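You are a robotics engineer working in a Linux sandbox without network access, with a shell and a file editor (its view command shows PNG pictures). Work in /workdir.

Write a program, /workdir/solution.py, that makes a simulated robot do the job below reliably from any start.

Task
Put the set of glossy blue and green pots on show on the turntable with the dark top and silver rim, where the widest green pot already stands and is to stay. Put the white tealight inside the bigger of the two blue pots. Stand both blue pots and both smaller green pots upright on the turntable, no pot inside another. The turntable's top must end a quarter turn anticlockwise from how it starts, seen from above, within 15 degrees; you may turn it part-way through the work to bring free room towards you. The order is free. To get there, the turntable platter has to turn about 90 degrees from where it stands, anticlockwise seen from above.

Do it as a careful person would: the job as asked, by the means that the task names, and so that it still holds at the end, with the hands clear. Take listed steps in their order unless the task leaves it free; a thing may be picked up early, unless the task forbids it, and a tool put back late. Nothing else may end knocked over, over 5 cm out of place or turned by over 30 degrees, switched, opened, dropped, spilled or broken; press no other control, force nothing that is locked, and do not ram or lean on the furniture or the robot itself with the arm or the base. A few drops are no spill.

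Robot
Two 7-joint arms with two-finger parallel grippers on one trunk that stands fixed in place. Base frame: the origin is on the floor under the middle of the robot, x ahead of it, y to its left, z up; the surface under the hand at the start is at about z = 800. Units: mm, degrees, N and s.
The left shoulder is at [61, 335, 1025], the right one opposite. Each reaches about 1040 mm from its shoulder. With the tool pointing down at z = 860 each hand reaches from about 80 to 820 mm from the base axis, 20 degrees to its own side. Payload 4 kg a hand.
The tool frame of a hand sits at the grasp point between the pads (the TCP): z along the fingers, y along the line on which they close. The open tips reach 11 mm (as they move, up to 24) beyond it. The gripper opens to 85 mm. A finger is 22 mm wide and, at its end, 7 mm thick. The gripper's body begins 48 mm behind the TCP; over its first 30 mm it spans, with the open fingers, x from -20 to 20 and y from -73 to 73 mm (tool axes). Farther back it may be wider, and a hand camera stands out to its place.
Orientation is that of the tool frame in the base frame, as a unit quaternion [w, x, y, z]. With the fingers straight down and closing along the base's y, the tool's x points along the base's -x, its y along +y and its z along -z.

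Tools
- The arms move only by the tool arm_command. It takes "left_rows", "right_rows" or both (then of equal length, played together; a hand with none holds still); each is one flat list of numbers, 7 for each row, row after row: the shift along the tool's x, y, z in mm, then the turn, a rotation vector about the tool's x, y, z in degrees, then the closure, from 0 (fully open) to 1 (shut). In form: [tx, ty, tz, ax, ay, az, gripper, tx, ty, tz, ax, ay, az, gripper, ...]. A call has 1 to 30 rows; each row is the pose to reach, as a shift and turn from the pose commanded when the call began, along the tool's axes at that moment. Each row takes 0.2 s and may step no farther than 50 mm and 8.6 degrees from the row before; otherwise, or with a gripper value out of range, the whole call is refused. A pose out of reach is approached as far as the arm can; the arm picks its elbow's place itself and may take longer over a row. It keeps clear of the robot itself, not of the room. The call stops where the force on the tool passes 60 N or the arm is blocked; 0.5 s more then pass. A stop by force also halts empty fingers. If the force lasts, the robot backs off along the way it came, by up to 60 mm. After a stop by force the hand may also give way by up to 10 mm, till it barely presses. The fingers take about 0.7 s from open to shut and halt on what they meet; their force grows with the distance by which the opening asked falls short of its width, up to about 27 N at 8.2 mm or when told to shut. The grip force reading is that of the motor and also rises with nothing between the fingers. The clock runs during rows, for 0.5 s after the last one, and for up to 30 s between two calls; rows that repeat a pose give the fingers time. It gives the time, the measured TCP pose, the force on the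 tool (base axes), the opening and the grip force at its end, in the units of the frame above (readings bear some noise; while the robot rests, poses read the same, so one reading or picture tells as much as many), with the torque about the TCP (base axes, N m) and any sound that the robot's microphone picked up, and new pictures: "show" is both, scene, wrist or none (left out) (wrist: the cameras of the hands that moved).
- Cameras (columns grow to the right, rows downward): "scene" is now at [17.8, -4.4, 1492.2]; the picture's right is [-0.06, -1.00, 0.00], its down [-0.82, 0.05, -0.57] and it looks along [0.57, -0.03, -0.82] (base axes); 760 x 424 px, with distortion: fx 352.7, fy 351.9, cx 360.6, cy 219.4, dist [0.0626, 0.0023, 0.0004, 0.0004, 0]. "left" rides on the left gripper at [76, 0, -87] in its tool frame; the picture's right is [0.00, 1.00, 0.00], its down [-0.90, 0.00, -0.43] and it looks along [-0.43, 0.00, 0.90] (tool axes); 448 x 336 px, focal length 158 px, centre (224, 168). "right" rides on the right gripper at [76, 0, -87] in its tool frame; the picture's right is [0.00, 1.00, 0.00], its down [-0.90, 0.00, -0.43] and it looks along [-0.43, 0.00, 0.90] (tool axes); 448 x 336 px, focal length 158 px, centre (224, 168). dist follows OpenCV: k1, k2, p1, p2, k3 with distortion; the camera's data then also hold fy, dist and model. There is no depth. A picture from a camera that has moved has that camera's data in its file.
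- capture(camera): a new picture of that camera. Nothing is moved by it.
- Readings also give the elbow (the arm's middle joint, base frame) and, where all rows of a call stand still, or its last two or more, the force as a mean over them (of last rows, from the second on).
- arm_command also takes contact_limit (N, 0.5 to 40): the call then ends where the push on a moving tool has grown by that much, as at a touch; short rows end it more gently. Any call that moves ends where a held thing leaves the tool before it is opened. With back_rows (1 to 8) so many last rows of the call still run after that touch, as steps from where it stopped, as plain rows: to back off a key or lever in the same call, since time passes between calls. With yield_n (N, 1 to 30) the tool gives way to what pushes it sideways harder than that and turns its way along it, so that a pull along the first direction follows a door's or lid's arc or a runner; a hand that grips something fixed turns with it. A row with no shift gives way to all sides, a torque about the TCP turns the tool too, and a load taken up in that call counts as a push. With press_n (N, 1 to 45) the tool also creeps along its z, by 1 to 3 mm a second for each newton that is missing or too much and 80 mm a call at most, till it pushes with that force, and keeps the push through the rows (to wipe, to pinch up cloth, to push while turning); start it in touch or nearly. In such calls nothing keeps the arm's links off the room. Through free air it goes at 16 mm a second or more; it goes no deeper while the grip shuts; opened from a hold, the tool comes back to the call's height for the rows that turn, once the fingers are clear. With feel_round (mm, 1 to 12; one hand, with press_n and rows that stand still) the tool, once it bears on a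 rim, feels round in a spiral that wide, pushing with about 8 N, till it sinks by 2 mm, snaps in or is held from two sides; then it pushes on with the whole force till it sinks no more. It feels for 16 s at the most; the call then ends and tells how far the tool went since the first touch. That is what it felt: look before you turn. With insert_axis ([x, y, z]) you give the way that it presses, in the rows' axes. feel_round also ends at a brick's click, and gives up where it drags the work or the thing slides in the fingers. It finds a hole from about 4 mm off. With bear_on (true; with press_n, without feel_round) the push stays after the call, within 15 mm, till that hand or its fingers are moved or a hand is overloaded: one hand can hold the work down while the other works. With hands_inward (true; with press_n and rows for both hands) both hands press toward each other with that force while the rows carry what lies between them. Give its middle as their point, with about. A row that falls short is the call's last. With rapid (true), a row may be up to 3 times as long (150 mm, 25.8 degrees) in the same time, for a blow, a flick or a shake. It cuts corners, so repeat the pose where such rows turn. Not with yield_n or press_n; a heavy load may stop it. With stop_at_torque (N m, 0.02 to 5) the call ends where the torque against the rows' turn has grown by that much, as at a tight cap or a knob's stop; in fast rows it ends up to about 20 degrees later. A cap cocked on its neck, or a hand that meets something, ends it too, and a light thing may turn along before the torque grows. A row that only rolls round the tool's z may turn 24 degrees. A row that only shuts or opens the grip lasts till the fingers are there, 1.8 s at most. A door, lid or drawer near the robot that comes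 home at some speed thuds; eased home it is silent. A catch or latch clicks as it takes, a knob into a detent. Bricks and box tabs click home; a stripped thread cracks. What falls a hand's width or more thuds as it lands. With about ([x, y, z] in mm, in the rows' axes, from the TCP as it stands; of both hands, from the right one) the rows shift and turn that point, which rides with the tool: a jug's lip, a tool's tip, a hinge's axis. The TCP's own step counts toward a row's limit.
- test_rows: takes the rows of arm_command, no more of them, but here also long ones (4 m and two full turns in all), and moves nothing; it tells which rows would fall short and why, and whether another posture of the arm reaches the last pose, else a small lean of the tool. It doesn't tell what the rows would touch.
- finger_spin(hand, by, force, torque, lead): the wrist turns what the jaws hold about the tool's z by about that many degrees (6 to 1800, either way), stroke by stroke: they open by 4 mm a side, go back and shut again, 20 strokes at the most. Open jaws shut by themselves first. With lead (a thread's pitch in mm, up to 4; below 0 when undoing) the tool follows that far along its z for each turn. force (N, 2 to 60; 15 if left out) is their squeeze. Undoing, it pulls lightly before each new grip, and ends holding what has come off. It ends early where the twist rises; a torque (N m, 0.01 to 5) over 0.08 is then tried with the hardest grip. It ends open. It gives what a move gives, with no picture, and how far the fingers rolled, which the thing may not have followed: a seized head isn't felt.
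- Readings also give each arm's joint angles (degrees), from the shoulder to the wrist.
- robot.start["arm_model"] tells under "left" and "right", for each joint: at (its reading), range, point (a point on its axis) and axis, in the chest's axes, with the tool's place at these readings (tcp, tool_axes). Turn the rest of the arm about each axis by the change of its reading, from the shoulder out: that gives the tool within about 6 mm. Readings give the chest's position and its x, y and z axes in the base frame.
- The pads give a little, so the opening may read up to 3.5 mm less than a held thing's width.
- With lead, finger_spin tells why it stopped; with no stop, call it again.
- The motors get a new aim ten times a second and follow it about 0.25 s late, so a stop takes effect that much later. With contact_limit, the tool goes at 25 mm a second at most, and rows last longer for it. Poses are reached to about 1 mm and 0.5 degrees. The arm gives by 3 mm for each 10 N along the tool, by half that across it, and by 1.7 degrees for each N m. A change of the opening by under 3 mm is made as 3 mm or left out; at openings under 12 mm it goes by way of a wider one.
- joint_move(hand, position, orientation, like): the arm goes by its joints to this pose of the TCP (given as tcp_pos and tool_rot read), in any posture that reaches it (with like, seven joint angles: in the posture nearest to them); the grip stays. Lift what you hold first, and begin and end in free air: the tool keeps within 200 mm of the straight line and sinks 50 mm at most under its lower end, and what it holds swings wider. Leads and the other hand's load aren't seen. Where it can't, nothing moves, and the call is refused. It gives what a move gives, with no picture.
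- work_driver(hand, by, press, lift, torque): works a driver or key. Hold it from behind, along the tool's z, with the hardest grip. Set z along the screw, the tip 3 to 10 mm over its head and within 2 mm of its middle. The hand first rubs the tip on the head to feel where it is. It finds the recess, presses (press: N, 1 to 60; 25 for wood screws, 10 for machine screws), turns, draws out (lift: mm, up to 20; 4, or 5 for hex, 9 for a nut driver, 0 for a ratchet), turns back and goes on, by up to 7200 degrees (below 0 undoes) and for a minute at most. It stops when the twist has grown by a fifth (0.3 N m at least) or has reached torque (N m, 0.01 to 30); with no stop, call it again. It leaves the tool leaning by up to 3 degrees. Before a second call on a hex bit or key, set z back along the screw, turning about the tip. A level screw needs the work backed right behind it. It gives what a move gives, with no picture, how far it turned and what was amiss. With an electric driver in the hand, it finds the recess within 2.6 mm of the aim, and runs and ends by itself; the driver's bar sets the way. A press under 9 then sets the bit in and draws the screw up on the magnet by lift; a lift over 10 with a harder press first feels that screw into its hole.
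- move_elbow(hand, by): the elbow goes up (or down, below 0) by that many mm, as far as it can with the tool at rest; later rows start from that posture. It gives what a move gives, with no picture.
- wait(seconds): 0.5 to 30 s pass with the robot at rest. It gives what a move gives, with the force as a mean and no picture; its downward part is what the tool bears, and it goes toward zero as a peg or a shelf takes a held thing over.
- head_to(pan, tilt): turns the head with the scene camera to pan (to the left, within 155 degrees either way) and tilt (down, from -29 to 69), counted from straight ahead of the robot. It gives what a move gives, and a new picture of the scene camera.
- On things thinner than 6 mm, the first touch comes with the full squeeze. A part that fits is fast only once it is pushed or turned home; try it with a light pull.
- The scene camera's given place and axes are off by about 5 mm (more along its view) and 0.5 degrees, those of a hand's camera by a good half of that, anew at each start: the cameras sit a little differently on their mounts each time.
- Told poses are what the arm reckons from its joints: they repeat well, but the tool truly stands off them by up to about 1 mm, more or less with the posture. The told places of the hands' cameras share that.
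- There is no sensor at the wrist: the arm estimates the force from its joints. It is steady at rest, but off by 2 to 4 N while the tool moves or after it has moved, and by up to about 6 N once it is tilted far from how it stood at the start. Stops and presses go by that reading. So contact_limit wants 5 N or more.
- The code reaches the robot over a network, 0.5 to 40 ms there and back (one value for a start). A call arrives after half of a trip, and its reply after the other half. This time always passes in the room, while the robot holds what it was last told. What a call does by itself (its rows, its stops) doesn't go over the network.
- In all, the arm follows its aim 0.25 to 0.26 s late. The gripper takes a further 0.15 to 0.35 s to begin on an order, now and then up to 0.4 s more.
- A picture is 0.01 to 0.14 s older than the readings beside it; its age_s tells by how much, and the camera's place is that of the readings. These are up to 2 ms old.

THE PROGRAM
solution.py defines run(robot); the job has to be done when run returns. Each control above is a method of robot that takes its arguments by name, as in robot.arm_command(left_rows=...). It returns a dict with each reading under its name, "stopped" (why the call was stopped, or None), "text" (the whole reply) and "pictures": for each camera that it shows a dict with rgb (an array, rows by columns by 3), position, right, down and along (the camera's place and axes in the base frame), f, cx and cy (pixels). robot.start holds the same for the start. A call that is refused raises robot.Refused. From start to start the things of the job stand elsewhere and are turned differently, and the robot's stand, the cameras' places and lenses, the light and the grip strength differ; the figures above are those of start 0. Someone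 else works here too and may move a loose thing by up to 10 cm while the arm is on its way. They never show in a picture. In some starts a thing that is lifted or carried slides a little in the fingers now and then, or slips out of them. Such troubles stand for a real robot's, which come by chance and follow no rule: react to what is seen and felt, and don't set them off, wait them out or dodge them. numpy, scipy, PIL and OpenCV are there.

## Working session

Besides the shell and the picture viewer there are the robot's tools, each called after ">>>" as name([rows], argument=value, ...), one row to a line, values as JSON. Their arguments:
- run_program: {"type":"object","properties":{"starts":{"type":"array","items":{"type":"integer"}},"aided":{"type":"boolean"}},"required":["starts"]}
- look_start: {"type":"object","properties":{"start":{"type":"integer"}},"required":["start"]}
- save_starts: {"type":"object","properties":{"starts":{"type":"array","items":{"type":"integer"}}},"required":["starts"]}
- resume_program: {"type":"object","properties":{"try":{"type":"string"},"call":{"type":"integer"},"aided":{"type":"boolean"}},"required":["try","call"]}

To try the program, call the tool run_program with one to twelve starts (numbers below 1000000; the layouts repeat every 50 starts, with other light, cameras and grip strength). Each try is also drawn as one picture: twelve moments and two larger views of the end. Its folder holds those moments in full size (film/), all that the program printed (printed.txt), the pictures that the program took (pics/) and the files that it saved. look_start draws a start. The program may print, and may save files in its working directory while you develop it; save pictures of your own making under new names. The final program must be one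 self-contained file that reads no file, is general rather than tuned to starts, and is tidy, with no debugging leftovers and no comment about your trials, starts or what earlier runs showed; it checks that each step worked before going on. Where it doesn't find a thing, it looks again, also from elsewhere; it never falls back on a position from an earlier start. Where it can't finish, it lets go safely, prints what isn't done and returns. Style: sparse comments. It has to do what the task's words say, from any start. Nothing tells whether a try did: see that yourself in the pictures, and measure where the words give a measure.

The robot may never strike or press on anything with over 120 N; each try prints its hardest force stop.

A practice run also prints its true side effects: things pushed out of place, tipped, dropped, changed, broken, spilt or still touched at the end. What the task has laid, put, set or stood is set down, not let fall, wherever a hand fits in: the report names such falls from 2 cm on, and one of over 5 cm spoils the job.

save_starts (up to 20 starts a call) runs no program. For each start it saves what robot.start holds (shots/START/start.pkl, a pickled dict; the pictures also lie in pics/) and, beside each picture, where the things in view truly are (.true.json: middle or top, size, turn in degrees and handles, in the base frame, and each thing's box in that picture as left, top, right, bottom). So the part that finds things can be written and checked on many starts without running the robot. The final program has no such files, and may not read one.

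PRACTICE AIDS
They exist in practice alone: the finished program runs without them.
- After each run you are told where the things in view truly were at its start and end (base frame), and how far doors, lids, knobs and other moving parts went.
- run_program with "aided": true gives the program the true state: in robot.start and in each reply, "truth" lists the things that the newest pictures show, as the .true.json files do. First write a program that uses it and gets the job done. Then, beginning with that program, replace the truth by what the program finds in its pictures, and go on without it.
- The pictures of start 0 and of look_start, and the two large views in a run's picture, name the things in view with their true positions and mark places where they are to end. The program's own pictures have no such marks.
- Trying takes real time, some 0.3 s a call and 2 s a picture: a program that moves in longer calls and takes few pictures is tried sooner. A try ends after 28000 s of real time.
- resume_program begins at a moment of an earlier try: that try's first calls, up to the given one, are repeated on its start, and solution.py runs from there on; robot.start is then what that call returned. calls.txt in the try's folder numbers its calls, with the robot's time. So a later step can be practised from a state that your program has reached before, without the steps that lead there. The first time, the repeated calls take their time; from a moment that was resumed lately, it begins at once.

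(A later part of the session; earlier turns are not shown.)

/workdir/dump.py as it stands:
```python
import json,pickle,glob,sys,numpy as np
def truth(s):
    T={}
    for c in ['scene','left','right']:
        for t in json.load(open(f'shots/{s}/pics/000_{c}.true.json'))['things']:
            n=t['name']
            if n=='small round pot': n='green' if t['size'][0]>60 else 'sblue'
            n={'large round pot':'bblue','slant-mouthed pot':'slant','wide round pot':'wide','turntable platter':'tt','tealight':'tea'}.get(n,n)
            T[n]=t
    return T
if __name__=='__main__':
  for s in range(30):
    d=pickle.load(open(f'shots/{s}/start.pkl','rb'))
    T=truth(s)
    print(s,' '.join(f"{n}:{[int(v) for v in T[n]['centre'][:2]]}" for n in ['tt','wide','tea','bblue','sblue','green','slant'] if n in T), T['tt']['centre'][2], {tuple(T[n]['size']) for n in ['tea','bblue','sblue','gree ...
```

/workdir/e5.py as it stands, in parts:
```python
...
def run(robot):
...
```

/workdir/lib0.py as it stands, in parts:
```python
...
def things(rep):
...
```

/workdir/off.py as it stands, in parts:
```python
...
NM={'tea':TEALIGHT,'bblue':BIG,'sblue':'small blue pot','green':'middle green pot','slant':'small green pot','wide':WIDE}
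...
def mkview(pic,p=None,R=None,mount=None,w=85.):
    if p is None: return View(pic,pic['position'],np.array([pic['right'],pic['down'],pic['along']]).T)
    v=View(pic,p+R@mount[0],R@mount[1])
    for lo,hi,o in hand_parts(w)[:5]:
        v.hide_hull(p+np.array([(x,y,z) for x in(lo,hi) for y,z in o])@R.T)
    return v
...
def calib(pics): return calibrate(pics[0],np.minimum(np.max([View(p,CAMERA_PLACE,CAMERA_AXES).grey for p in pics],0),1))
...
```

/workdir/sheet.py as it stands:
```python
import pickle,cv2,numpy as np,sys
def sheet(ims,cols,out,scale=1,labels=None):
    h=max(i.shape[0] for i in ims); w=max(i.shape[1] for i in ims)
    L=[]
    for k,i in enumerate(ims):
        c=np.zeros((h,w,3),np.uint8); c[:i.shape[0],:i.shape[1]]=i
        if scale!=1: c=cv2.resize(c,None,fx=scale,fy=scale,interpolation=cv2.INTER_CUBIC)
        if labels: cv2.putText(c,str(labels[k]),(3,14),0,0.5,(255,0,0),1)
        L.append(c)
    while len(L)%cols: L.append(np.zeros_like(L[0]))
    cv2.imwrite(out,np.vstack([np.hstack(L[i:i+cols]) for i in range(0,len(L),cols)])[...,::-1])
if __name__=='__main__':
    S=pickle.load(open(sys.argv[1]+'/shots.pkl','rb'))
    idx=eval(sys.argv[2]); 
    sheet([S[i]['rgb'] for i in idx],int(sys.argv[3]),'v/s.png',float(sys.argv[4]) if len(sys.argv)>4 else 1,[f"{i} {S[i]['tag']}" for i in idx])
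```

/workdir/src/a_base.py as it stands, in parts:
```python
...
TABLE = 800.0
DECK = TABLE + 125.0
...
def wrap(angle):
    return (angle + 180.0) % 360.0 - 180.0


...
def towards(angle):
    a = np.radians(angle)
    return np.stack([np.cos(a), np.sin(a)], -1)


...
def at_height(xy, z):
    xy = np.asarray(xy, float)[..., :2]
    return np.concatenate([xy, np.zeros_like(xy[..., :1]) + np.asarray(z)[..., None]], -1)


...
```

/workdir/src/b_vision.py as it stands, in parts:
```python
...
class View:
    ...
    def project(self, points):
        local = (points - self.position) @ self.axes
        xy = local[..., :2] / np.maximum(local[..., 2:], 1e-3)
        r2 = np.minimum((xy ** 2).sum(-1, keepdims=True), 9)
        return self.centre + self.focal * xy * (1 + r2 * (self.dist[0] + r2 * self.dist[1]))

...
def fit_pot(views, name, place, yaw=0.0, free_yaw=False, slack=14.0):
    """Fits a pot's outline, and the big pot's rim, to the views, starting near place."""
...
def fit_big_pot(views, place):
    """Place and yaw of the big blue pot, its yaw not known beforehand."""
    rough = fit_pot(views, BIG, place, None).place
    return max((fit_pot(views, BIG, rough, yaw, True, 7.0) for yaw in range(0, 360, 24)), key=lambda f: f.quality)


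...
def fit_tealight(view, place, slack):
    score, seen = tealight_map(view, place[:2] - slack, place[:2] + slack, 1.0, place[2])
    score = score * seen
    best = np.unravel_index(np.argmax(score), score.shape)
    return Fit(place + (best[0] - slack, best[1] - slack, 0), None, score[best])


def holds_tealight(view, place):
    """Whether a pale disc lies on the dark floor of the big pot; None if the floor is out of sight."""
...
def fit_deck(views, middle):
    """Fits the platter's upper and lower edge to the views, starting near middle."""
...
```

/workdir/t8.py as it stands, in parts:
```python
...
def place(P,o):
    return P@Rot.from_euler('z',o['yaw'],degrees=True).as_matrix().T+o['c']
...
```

View /workdir/start0/pics/000_scene.png

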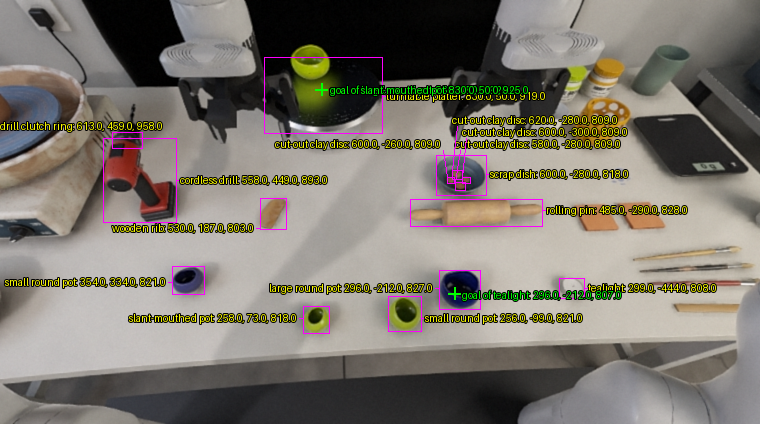

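```bash
cd /workdir; cat > t14.py <<'E'
exec(open('off.py').read())
from lib0 import things
import time
ims=[]
for run in('007_start11','008_start11'):
  S=pickle.load(open(f'runs/{run}/shots.pkl','rb'))
  m=calib([s for s in S if s['cam']=='right' and s['right_w']>84][:8])
  for i,s in enumerate(S):
    if s['cam']!='right': continue
    v=mkview(s,*s['right_pose'],m,s['right_w']); T=things(s); out=[]
    for k,t in T.items():
        if k not in NM and k!='tt': continue
        c=np.array(t['centre'],float)
        if np.linalg.norm(c-v.position)>(330 if k not in('tt','wide') else 500): continue
        if k=='tt': f=fit_deck([v],c[:2]+(6,-5)); out.append(f'tt {(f[0]-c[:2]).round(1)} {f[1]:.2f}'); continue
        fl=TABLE if c[2]<900 else DECK
        if abs(c[2]-t['size'][2]/2-fl)>6: continue
        p=at_height(c[:2]+(6,-5),fl); t0=time.time()
        f=fit_tealight(v,p,20) if k=='tea' else fit_big_pot([v],p) if k=='bblue' else fit_pot([v],NM[k],p,None)
        out.append(f"{k} {(f.place[:2]-c[:2]).round(1)} q{f.quality:.2f}"+(f" yaw{wrap(f.yaw-t['turn']) if 'turn' in t else f.yaw:.0f} h{holds_tealight(v,f.place)} {time.time()-t0:.1f}s" if k=='bblue' else ''))
    print(run[:3],i,s['tag'],' | '.join(out))
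print(T.get('bblue'))
E
python3 t14.py; python3 sheet.py runs/007_start11 "[3,7,9,13,15,19,21,24]" 4
```

```text
007 0  tea [-14. -25.] q0.00 | bblue [19.4 -6.5] q0.11 yaw125 hTrue 0.1s | green [1.6 2.5] q0.92 | slant [-0.2  0.2] q0.98
007 1 bblue 120 0 tea [-14. -25.] q-0.00 | bblue [0.3 0.1] q0.94 yaw86 hFalse 0.1s | green [1.7 1.9] q0.87 | slant [-0.9 -1.4] q0.99
007 2 bblue 90 40 tea [-14. -25.] q0.00 | bblue [0.2 1.1] q0.96 yaw83 hFalse 0.1s | green [1.2 4.4] q0.88
007 3 bblue 60 10 tea [-14. -25.] q0.00 | bblue [0.3 0.8] q0.96 yaw84 hFalse 0.1s | green [-0.4  2.2] q0.94 | slant [ 6. -5.] q0.00
007 4 bblue 20 0 tea [-14. -25.] q-0.00 | bblue [0.7 0.6] q0.91 yaw83 hFalse 0.1s | green [ 6. -5.] q0.00 | slant [ 6. -5.] q0.00
007 5 bblue -20 5 tea [0. 2.] q0.68 | bblue [1.  0.6] q0.91 yaw82 hFalse 0.1s | green [ 6. -5.] q0.00 | slant [-1.4 -0.7] q0.99
007 6 bblue -60 15 tea [0. 1.] q0.68 | bblue [ 0.9 -0.2] q0.96 yaw83 hFalse 0.1s | green [0.2 1.3] q0.95 | slant [-0.1 -1.7] q0.97
007 7 bblue -90 35 tea [ 0. -1.] q0.64 | bblue [ 0.9 -0.8] q0.96 yaw85 hFalse 0.1s | green [0.8 1. ] q0.85 | slant [ 6. -5.] q0.00
007 8 bblue -120 0 tea [-14. -25.] q-0.00 | bblue [0.8 0.2] q0.94 yaw84 hFalse 0.1s | green [ 6. -5.] q0.00
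007 9 bblue -140 25 tea [-1.  1.] q0.66 | bblue [ 0.6 -0.3] q0.95 yaw85 hFalse 0.1s | green [ 6. -5.] q0.00 | slant [ 6. -5.] q0.00
007 10 bblue -110 60 tea [-1.  0.] q0.58 | bblue [-0.  -0.4] q0.96 yaw84 hNone 0.1s | green [ 6. -5.] q0.00 | slant [ 6. -5.] q0.00
007 11  bblue [-2.7 -1.3] q0.99 yaw-88 hNone 0.1s | green [0.4 1. ] q0.96 | tt [ 6. -5.] 0.00 | slant [0.3 1. ] q0.96
007 12 green 100 0 bblue [0.2 1.8] q0.98 yaw82 hNone 0.1s | green [-0.3  1. ] q0.96 | tt [ 6. -5.] 0.00 | slant [0.2 0.6] q0.95
007 13 green 70 60 tea [-14. -25.] q0.00 | bblue [ 6. -5.] q0.00 yaw0 hNone 0.0s | green [-0.3  3.5] q0.92 | tt [ 6. -5.] 0.00 | slant [0.1 0.8] q0.82
007 14 green 20 15 bblue [ 6. -5.] q0.00 yaw0 hNone 0.0s | green [-1.   1.3] q0.97 | tt [ 6. -5.] 0.00 | slant [0.2 0.9] q0.86
007 15 green -30 0 bblue [ 6. -5.] q0.00 yaw0 hNone 0.0s | green [-0.7  1.4] q0.93 | tt [ 6. -5.] 0.00 | slant [-1.3  1.1] q0.99
007 16 green -70 65 bblue [-0.2 -1.5] q0.91 yaw80 hNone 0.1s | green [ 1. -1.] q0.93 | slant [ 6. -5.] q0.00
007 17 green -100 10 bblue [ 1.2 -1. ] q0.99 yaw70 hNone 0.1s | green [-0.4  1.3] q0.94 | tt [ 6. -5.] 0.00 | slant [ 0.1 -1.1] q0.87
007 18  green [ 0.9 -0.5] q0.93 | sblue [ 6. -5.] q0.00 | slant [ 0.  -0.1] q0.94
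007 19 slant 100 0 green [-0.2  0.9] q0.96 | sblue [ 6. -5.] q0.00 | slant [-0.8  1.3] q0.92
007 20 slant 70 60 bblue [ 6. -5.] q0.00 yaw0 hNone 0.0s | green [ 6. -5.] q0.00 | tt [ 6. -5.] 0.00 | slant [-0.   1.2] q0.87
007 21 slant 20 15 green [ 6. -5.] q0.00 | sblue [ 6. -5.] q0.00 | tt [ 6. -5.] 0.00 | slant [0.4 1. ] q0.96
007 22 slant -30 0 green [-0.6 -0.6] q0.96 | tt [ 6. -5.] 0.00 | slant [1.4 0. ] q0.89
007 23 slant -70 65 green [ 2.3 -1.8] q0.95 | sblue [ 6. -5.] q0.00 | slant [ 0.5 -0.4] q0.88
007 24 slant -100 10 bblue [ 6. -5.] q0.00 yaw0 hNone 0.0s | green [-1.1 -0.2] q0.98 | tt [ 6. -5.] 0.00 | slant [-0.1 -0.6] q0.93
007 25  sblue [0.5 0.7] q0.81
007 26 sblue 60.0 25 sblue [-1.9  0.6] q0.84
007 27 sblue 42.0 60 sblue [-2.9  2. ] q0.90 | slant [ 6. -5.] q0.00
007 28 sblue 12.0 25 sblue [-1.2  0.5] q0.84
007 29 sblue -18.0 25 sblue [-1.2  0.7] q0.85
007 30 sblue -42.0 65 sblue [0.8 2.1] q0.85 | slant [ 6. -5.] q0.00
007 31 sblue -60.0 25 sblue [-0.8  0.1] q0.84
008 1 tr tea [0. 0.] q0.68 | bblue [0.4 0.9] q0.92 yaw93 hNone 0.1s
008 2 tr bblue [ 0.1 -0.2] q0.77 yaw78 hNone 0.1s
008 3 tr bblue [ 0.3 -0.8] q0.75 yaw79 hFalse 0.1s | green [0.5 1.7] q0.89
008 4 tr bblue [0.8 0. ] q0.96 yaw79 hTrue 0.1s | green [-0.5  1.8] q0.90
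008 5 tr bblue [ 0.7 -0.4] q0.97 yaw78 hTrue 0.1s | green [-0.5  1. ] q0.88
008 6 tr tea [-14. -25.] q-0.00 | bblue [-0.  -0.3] q0.95 yaw77 hFalse 0.1s | green [-0.5  2. ] q0.89
008 7 tr tea [-14. -25.] q-0.00 | bblue [-0.  -0.3] q0.96 yaw80 hFalse 0.1s | green [-0.8  1. ] q0.90
008 8 tr tea [-14. -25.] q-0.00 | bblue [ 0.6 -0.3] q0.92 yaw80 hTrue 0.1s | green [0.2 1.9] q0.89
008 9 tr tea [-14. -25.] q0.00 | bblue [ 0.7 -0.1] q0.95 yaw85 hTrue 0.1s | green [ 6. -5.] q0.00 | slant [ 6. -5.] q0.00
008 10 tr tea [-14. -25.] q0.00 | bblue [ 0.7 -0.7] q0.96 yaw83 hTrue 0.1s | green [ 6. -5.] q0.00 | slant [ 6. -5.] q0.00
008 11 tr tea [-14. -25.] q0.00 | bblue [ 1.1 -0.8] q0.95 yaw84 hTrue 0.1s | green [ 6. -5.] q0.00 | slant [ 6. -5.] q0.00
008 12 tr green [ 6. -5.] q0.00
008 13 tr tt [ 8.5 -1.5] 0.47 | wide [ 1.5 -3.1] q0.65
008 14 tr tt [-3.  0.] 0.42 | wide [0.7 0.5] q0.85
008 15 tr tea [-14. -25.] q-0.00 | bblue [-0.4  2.5] q0.85 yaw177 hTrue 0.1s | tt [-8. -4.] 0.31 | wide [1.  0.8] q0.78
008 16 tr tea [-14. -25.] q-0.00 | bblue [-0.7  2.6] q0.83 yaw176 hTrue 0.1s | tt [-4.5 -1.5] 0.35 | wide [0.2 0.9] q0.79
008 17 tr tea [-14. -25.] q-0.00 | bblue [-1.  1.] q0.92 yaw176 hTrue 0.1s | tt [8. 3.] 0.58 | wide [-0.1 -1.1] q0.87
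008 18 tt tt [13.5 -1. ] 0.56 | wide [-1.8 -3. ] q0.62
008 19 rim green [ 6. -5.] q0.00 | tt [  3.5 -10.5] 0.39 | slant [ 6. -5.] q0.00 | wide [-11.8   5.4] q0.68
008 20 rim bblue [ 2.4 -5.9] q0.55 yaw-84 hNone 0.1s | tt [ -4.5 -14. ] 0.38 | slant [ 6. -5.] q0.00 | wide [-8.1  4.6] q0.65
{'name': 'large round pot', 'centre': [889.0, -90.0, 952.0], 'size': [74.0, 78.0, 54.0], 'yaw': 177.0, 'tilt': 0, 'foot_top_z': [925.0, 979.0]}
```

View /workdir/v/s.png

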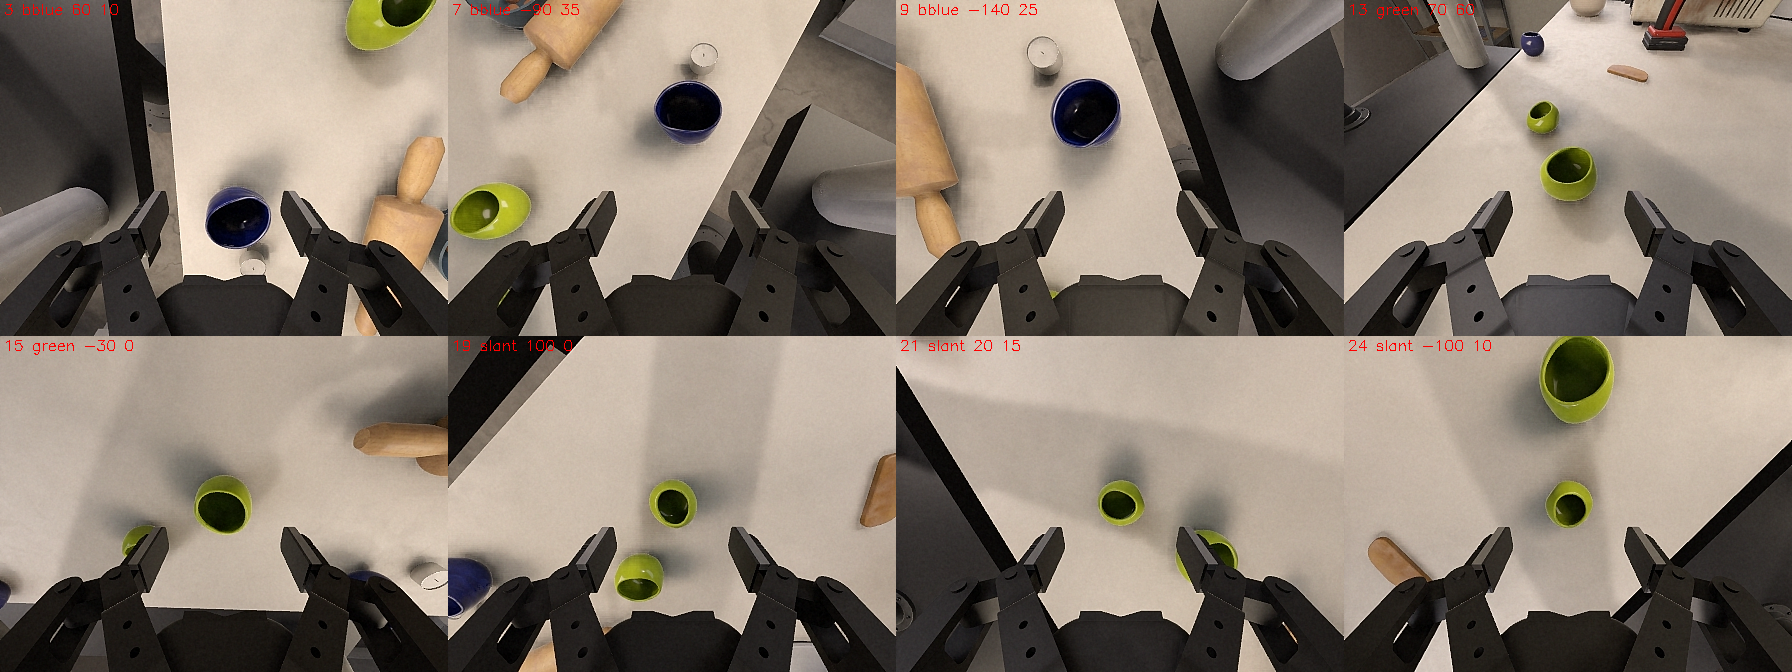

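```bash
cd /workdir; cat > t15.py <<'E'
exec(open('off.py').read())
from lib0 import things
S=pickle.load(open(f'runs/008_start11/shots.pkl','rb'))
m=calib([s for s in S if s['cam']=='right' and s['right_w']>84][:8]); ims=[]
for i in (13,14,15,17,18,19):
    s=S[i]; v=mkview(s,*s['right_pose'],m,s['right_w']); c=np.array(things(s)['tt']['centre'],float); print(v.position-c)
    im=cv2.resize(s['rgb'],None,fx=2,fy=2,interpolation=cv2.INTER_CUBIC)
    for z,col in((DECK,(255,0,0)),(DECK-12,(0,255,255))):
        for p in v.project(at_height(c[:2]+150*towards(np.arange(0,360,4.)),z)): cv2.circle(im,tuple(((p+.5)*2).astype(int)),1,col,-1)
    ims.append(im[:560])
sheet(ims,2,'v/s.png',1)
E
python3 t15.py
```

```text
[-208.   -142.58  192.97]
[ -3.18 -92.49 168.78]
[ -3.3  -92.08 148.37]
[ -57.47 -108.56  203.68]
[-313.64  -58.56  222.65]
[-271.06  176.73   -0.04]
```

View /workdir/v/s.png

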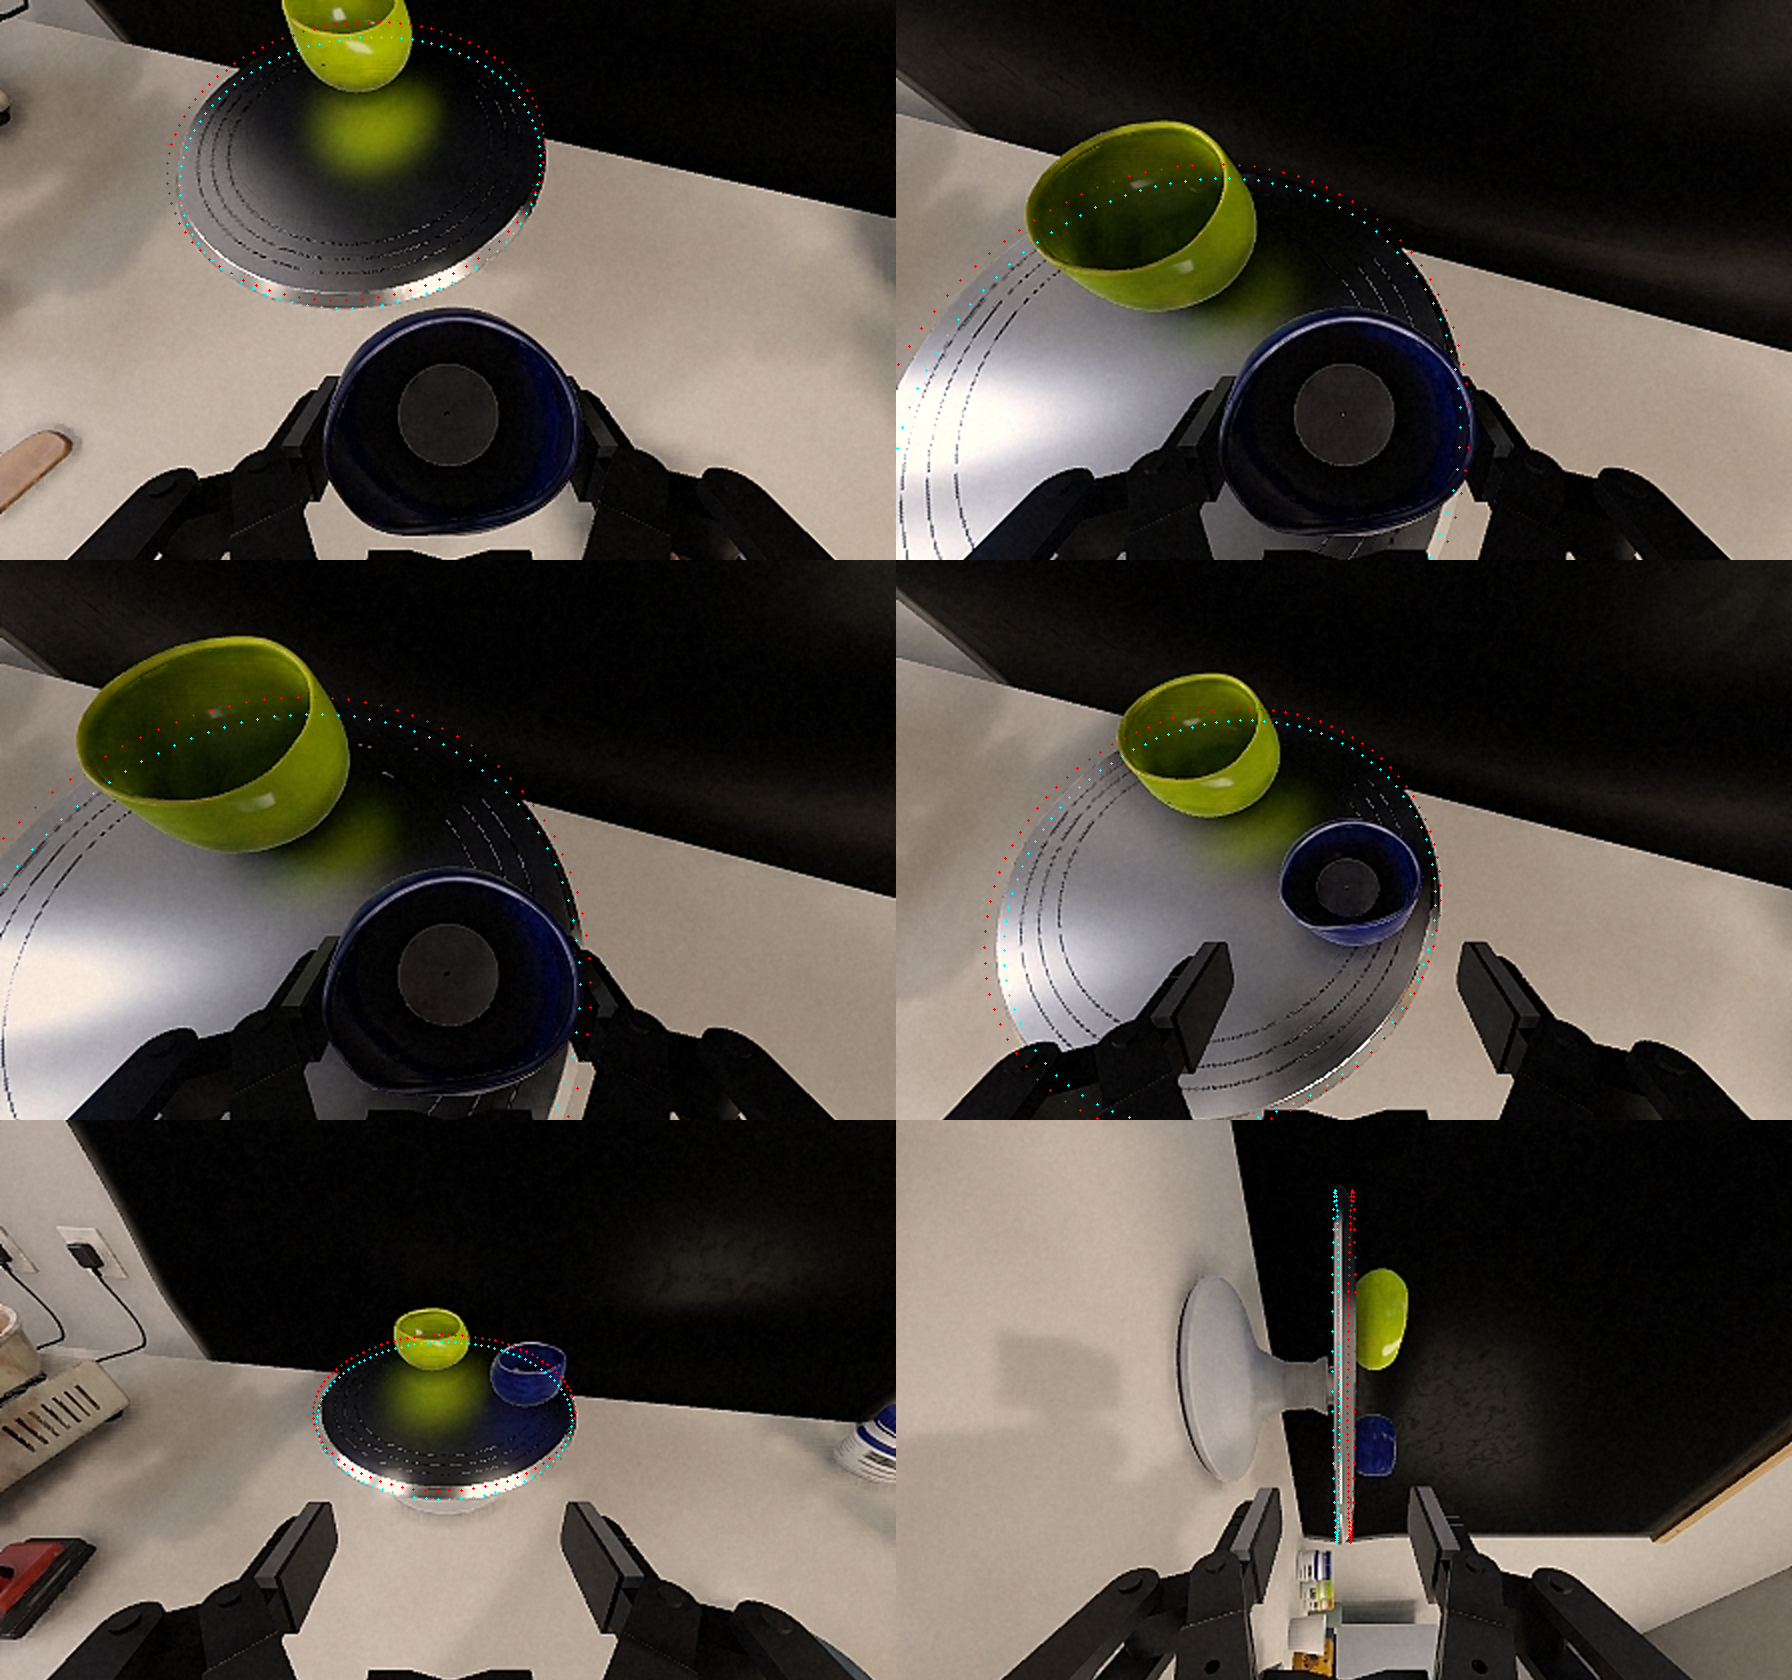

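```bash
cd /workdir; cat > t16.py <<'E'
exec(open('off.py').read())
from lib0 import things
S=pickle.load(open(f'runs/008_start11/shots.pkl','rb'))
m=calib([s for s in S if s['cam']=='right' and s['right_w']>84][:8]); ims=[]
ang=np.arange(0,360,1.); rr=np.arange(120,175,.25)
for i in (13,17,18):
    s=S[i]; v=mkview(s,*s['right_pose'],m,s['right_w']); c=np.array(things(s)['tt']['centre'],float)
    px=v.project(at_height(c[:2]+rr[:,None,None]*towards(ang),DECK)).astype(np.float32)
    im=cv2.resize(cv2.remap(s['rgb'],px[...,0],px[...,1],cv2.INTER_CUBIC),None,fx=4,fy=1)
    for r in(140,145,150): im[int((r-120)*4),::6]=(255,0,0)
    ims.append(im)
sheet(ims,1,'v/s.png',1)
E
python3 t16.py
```

```text
(no output)
```

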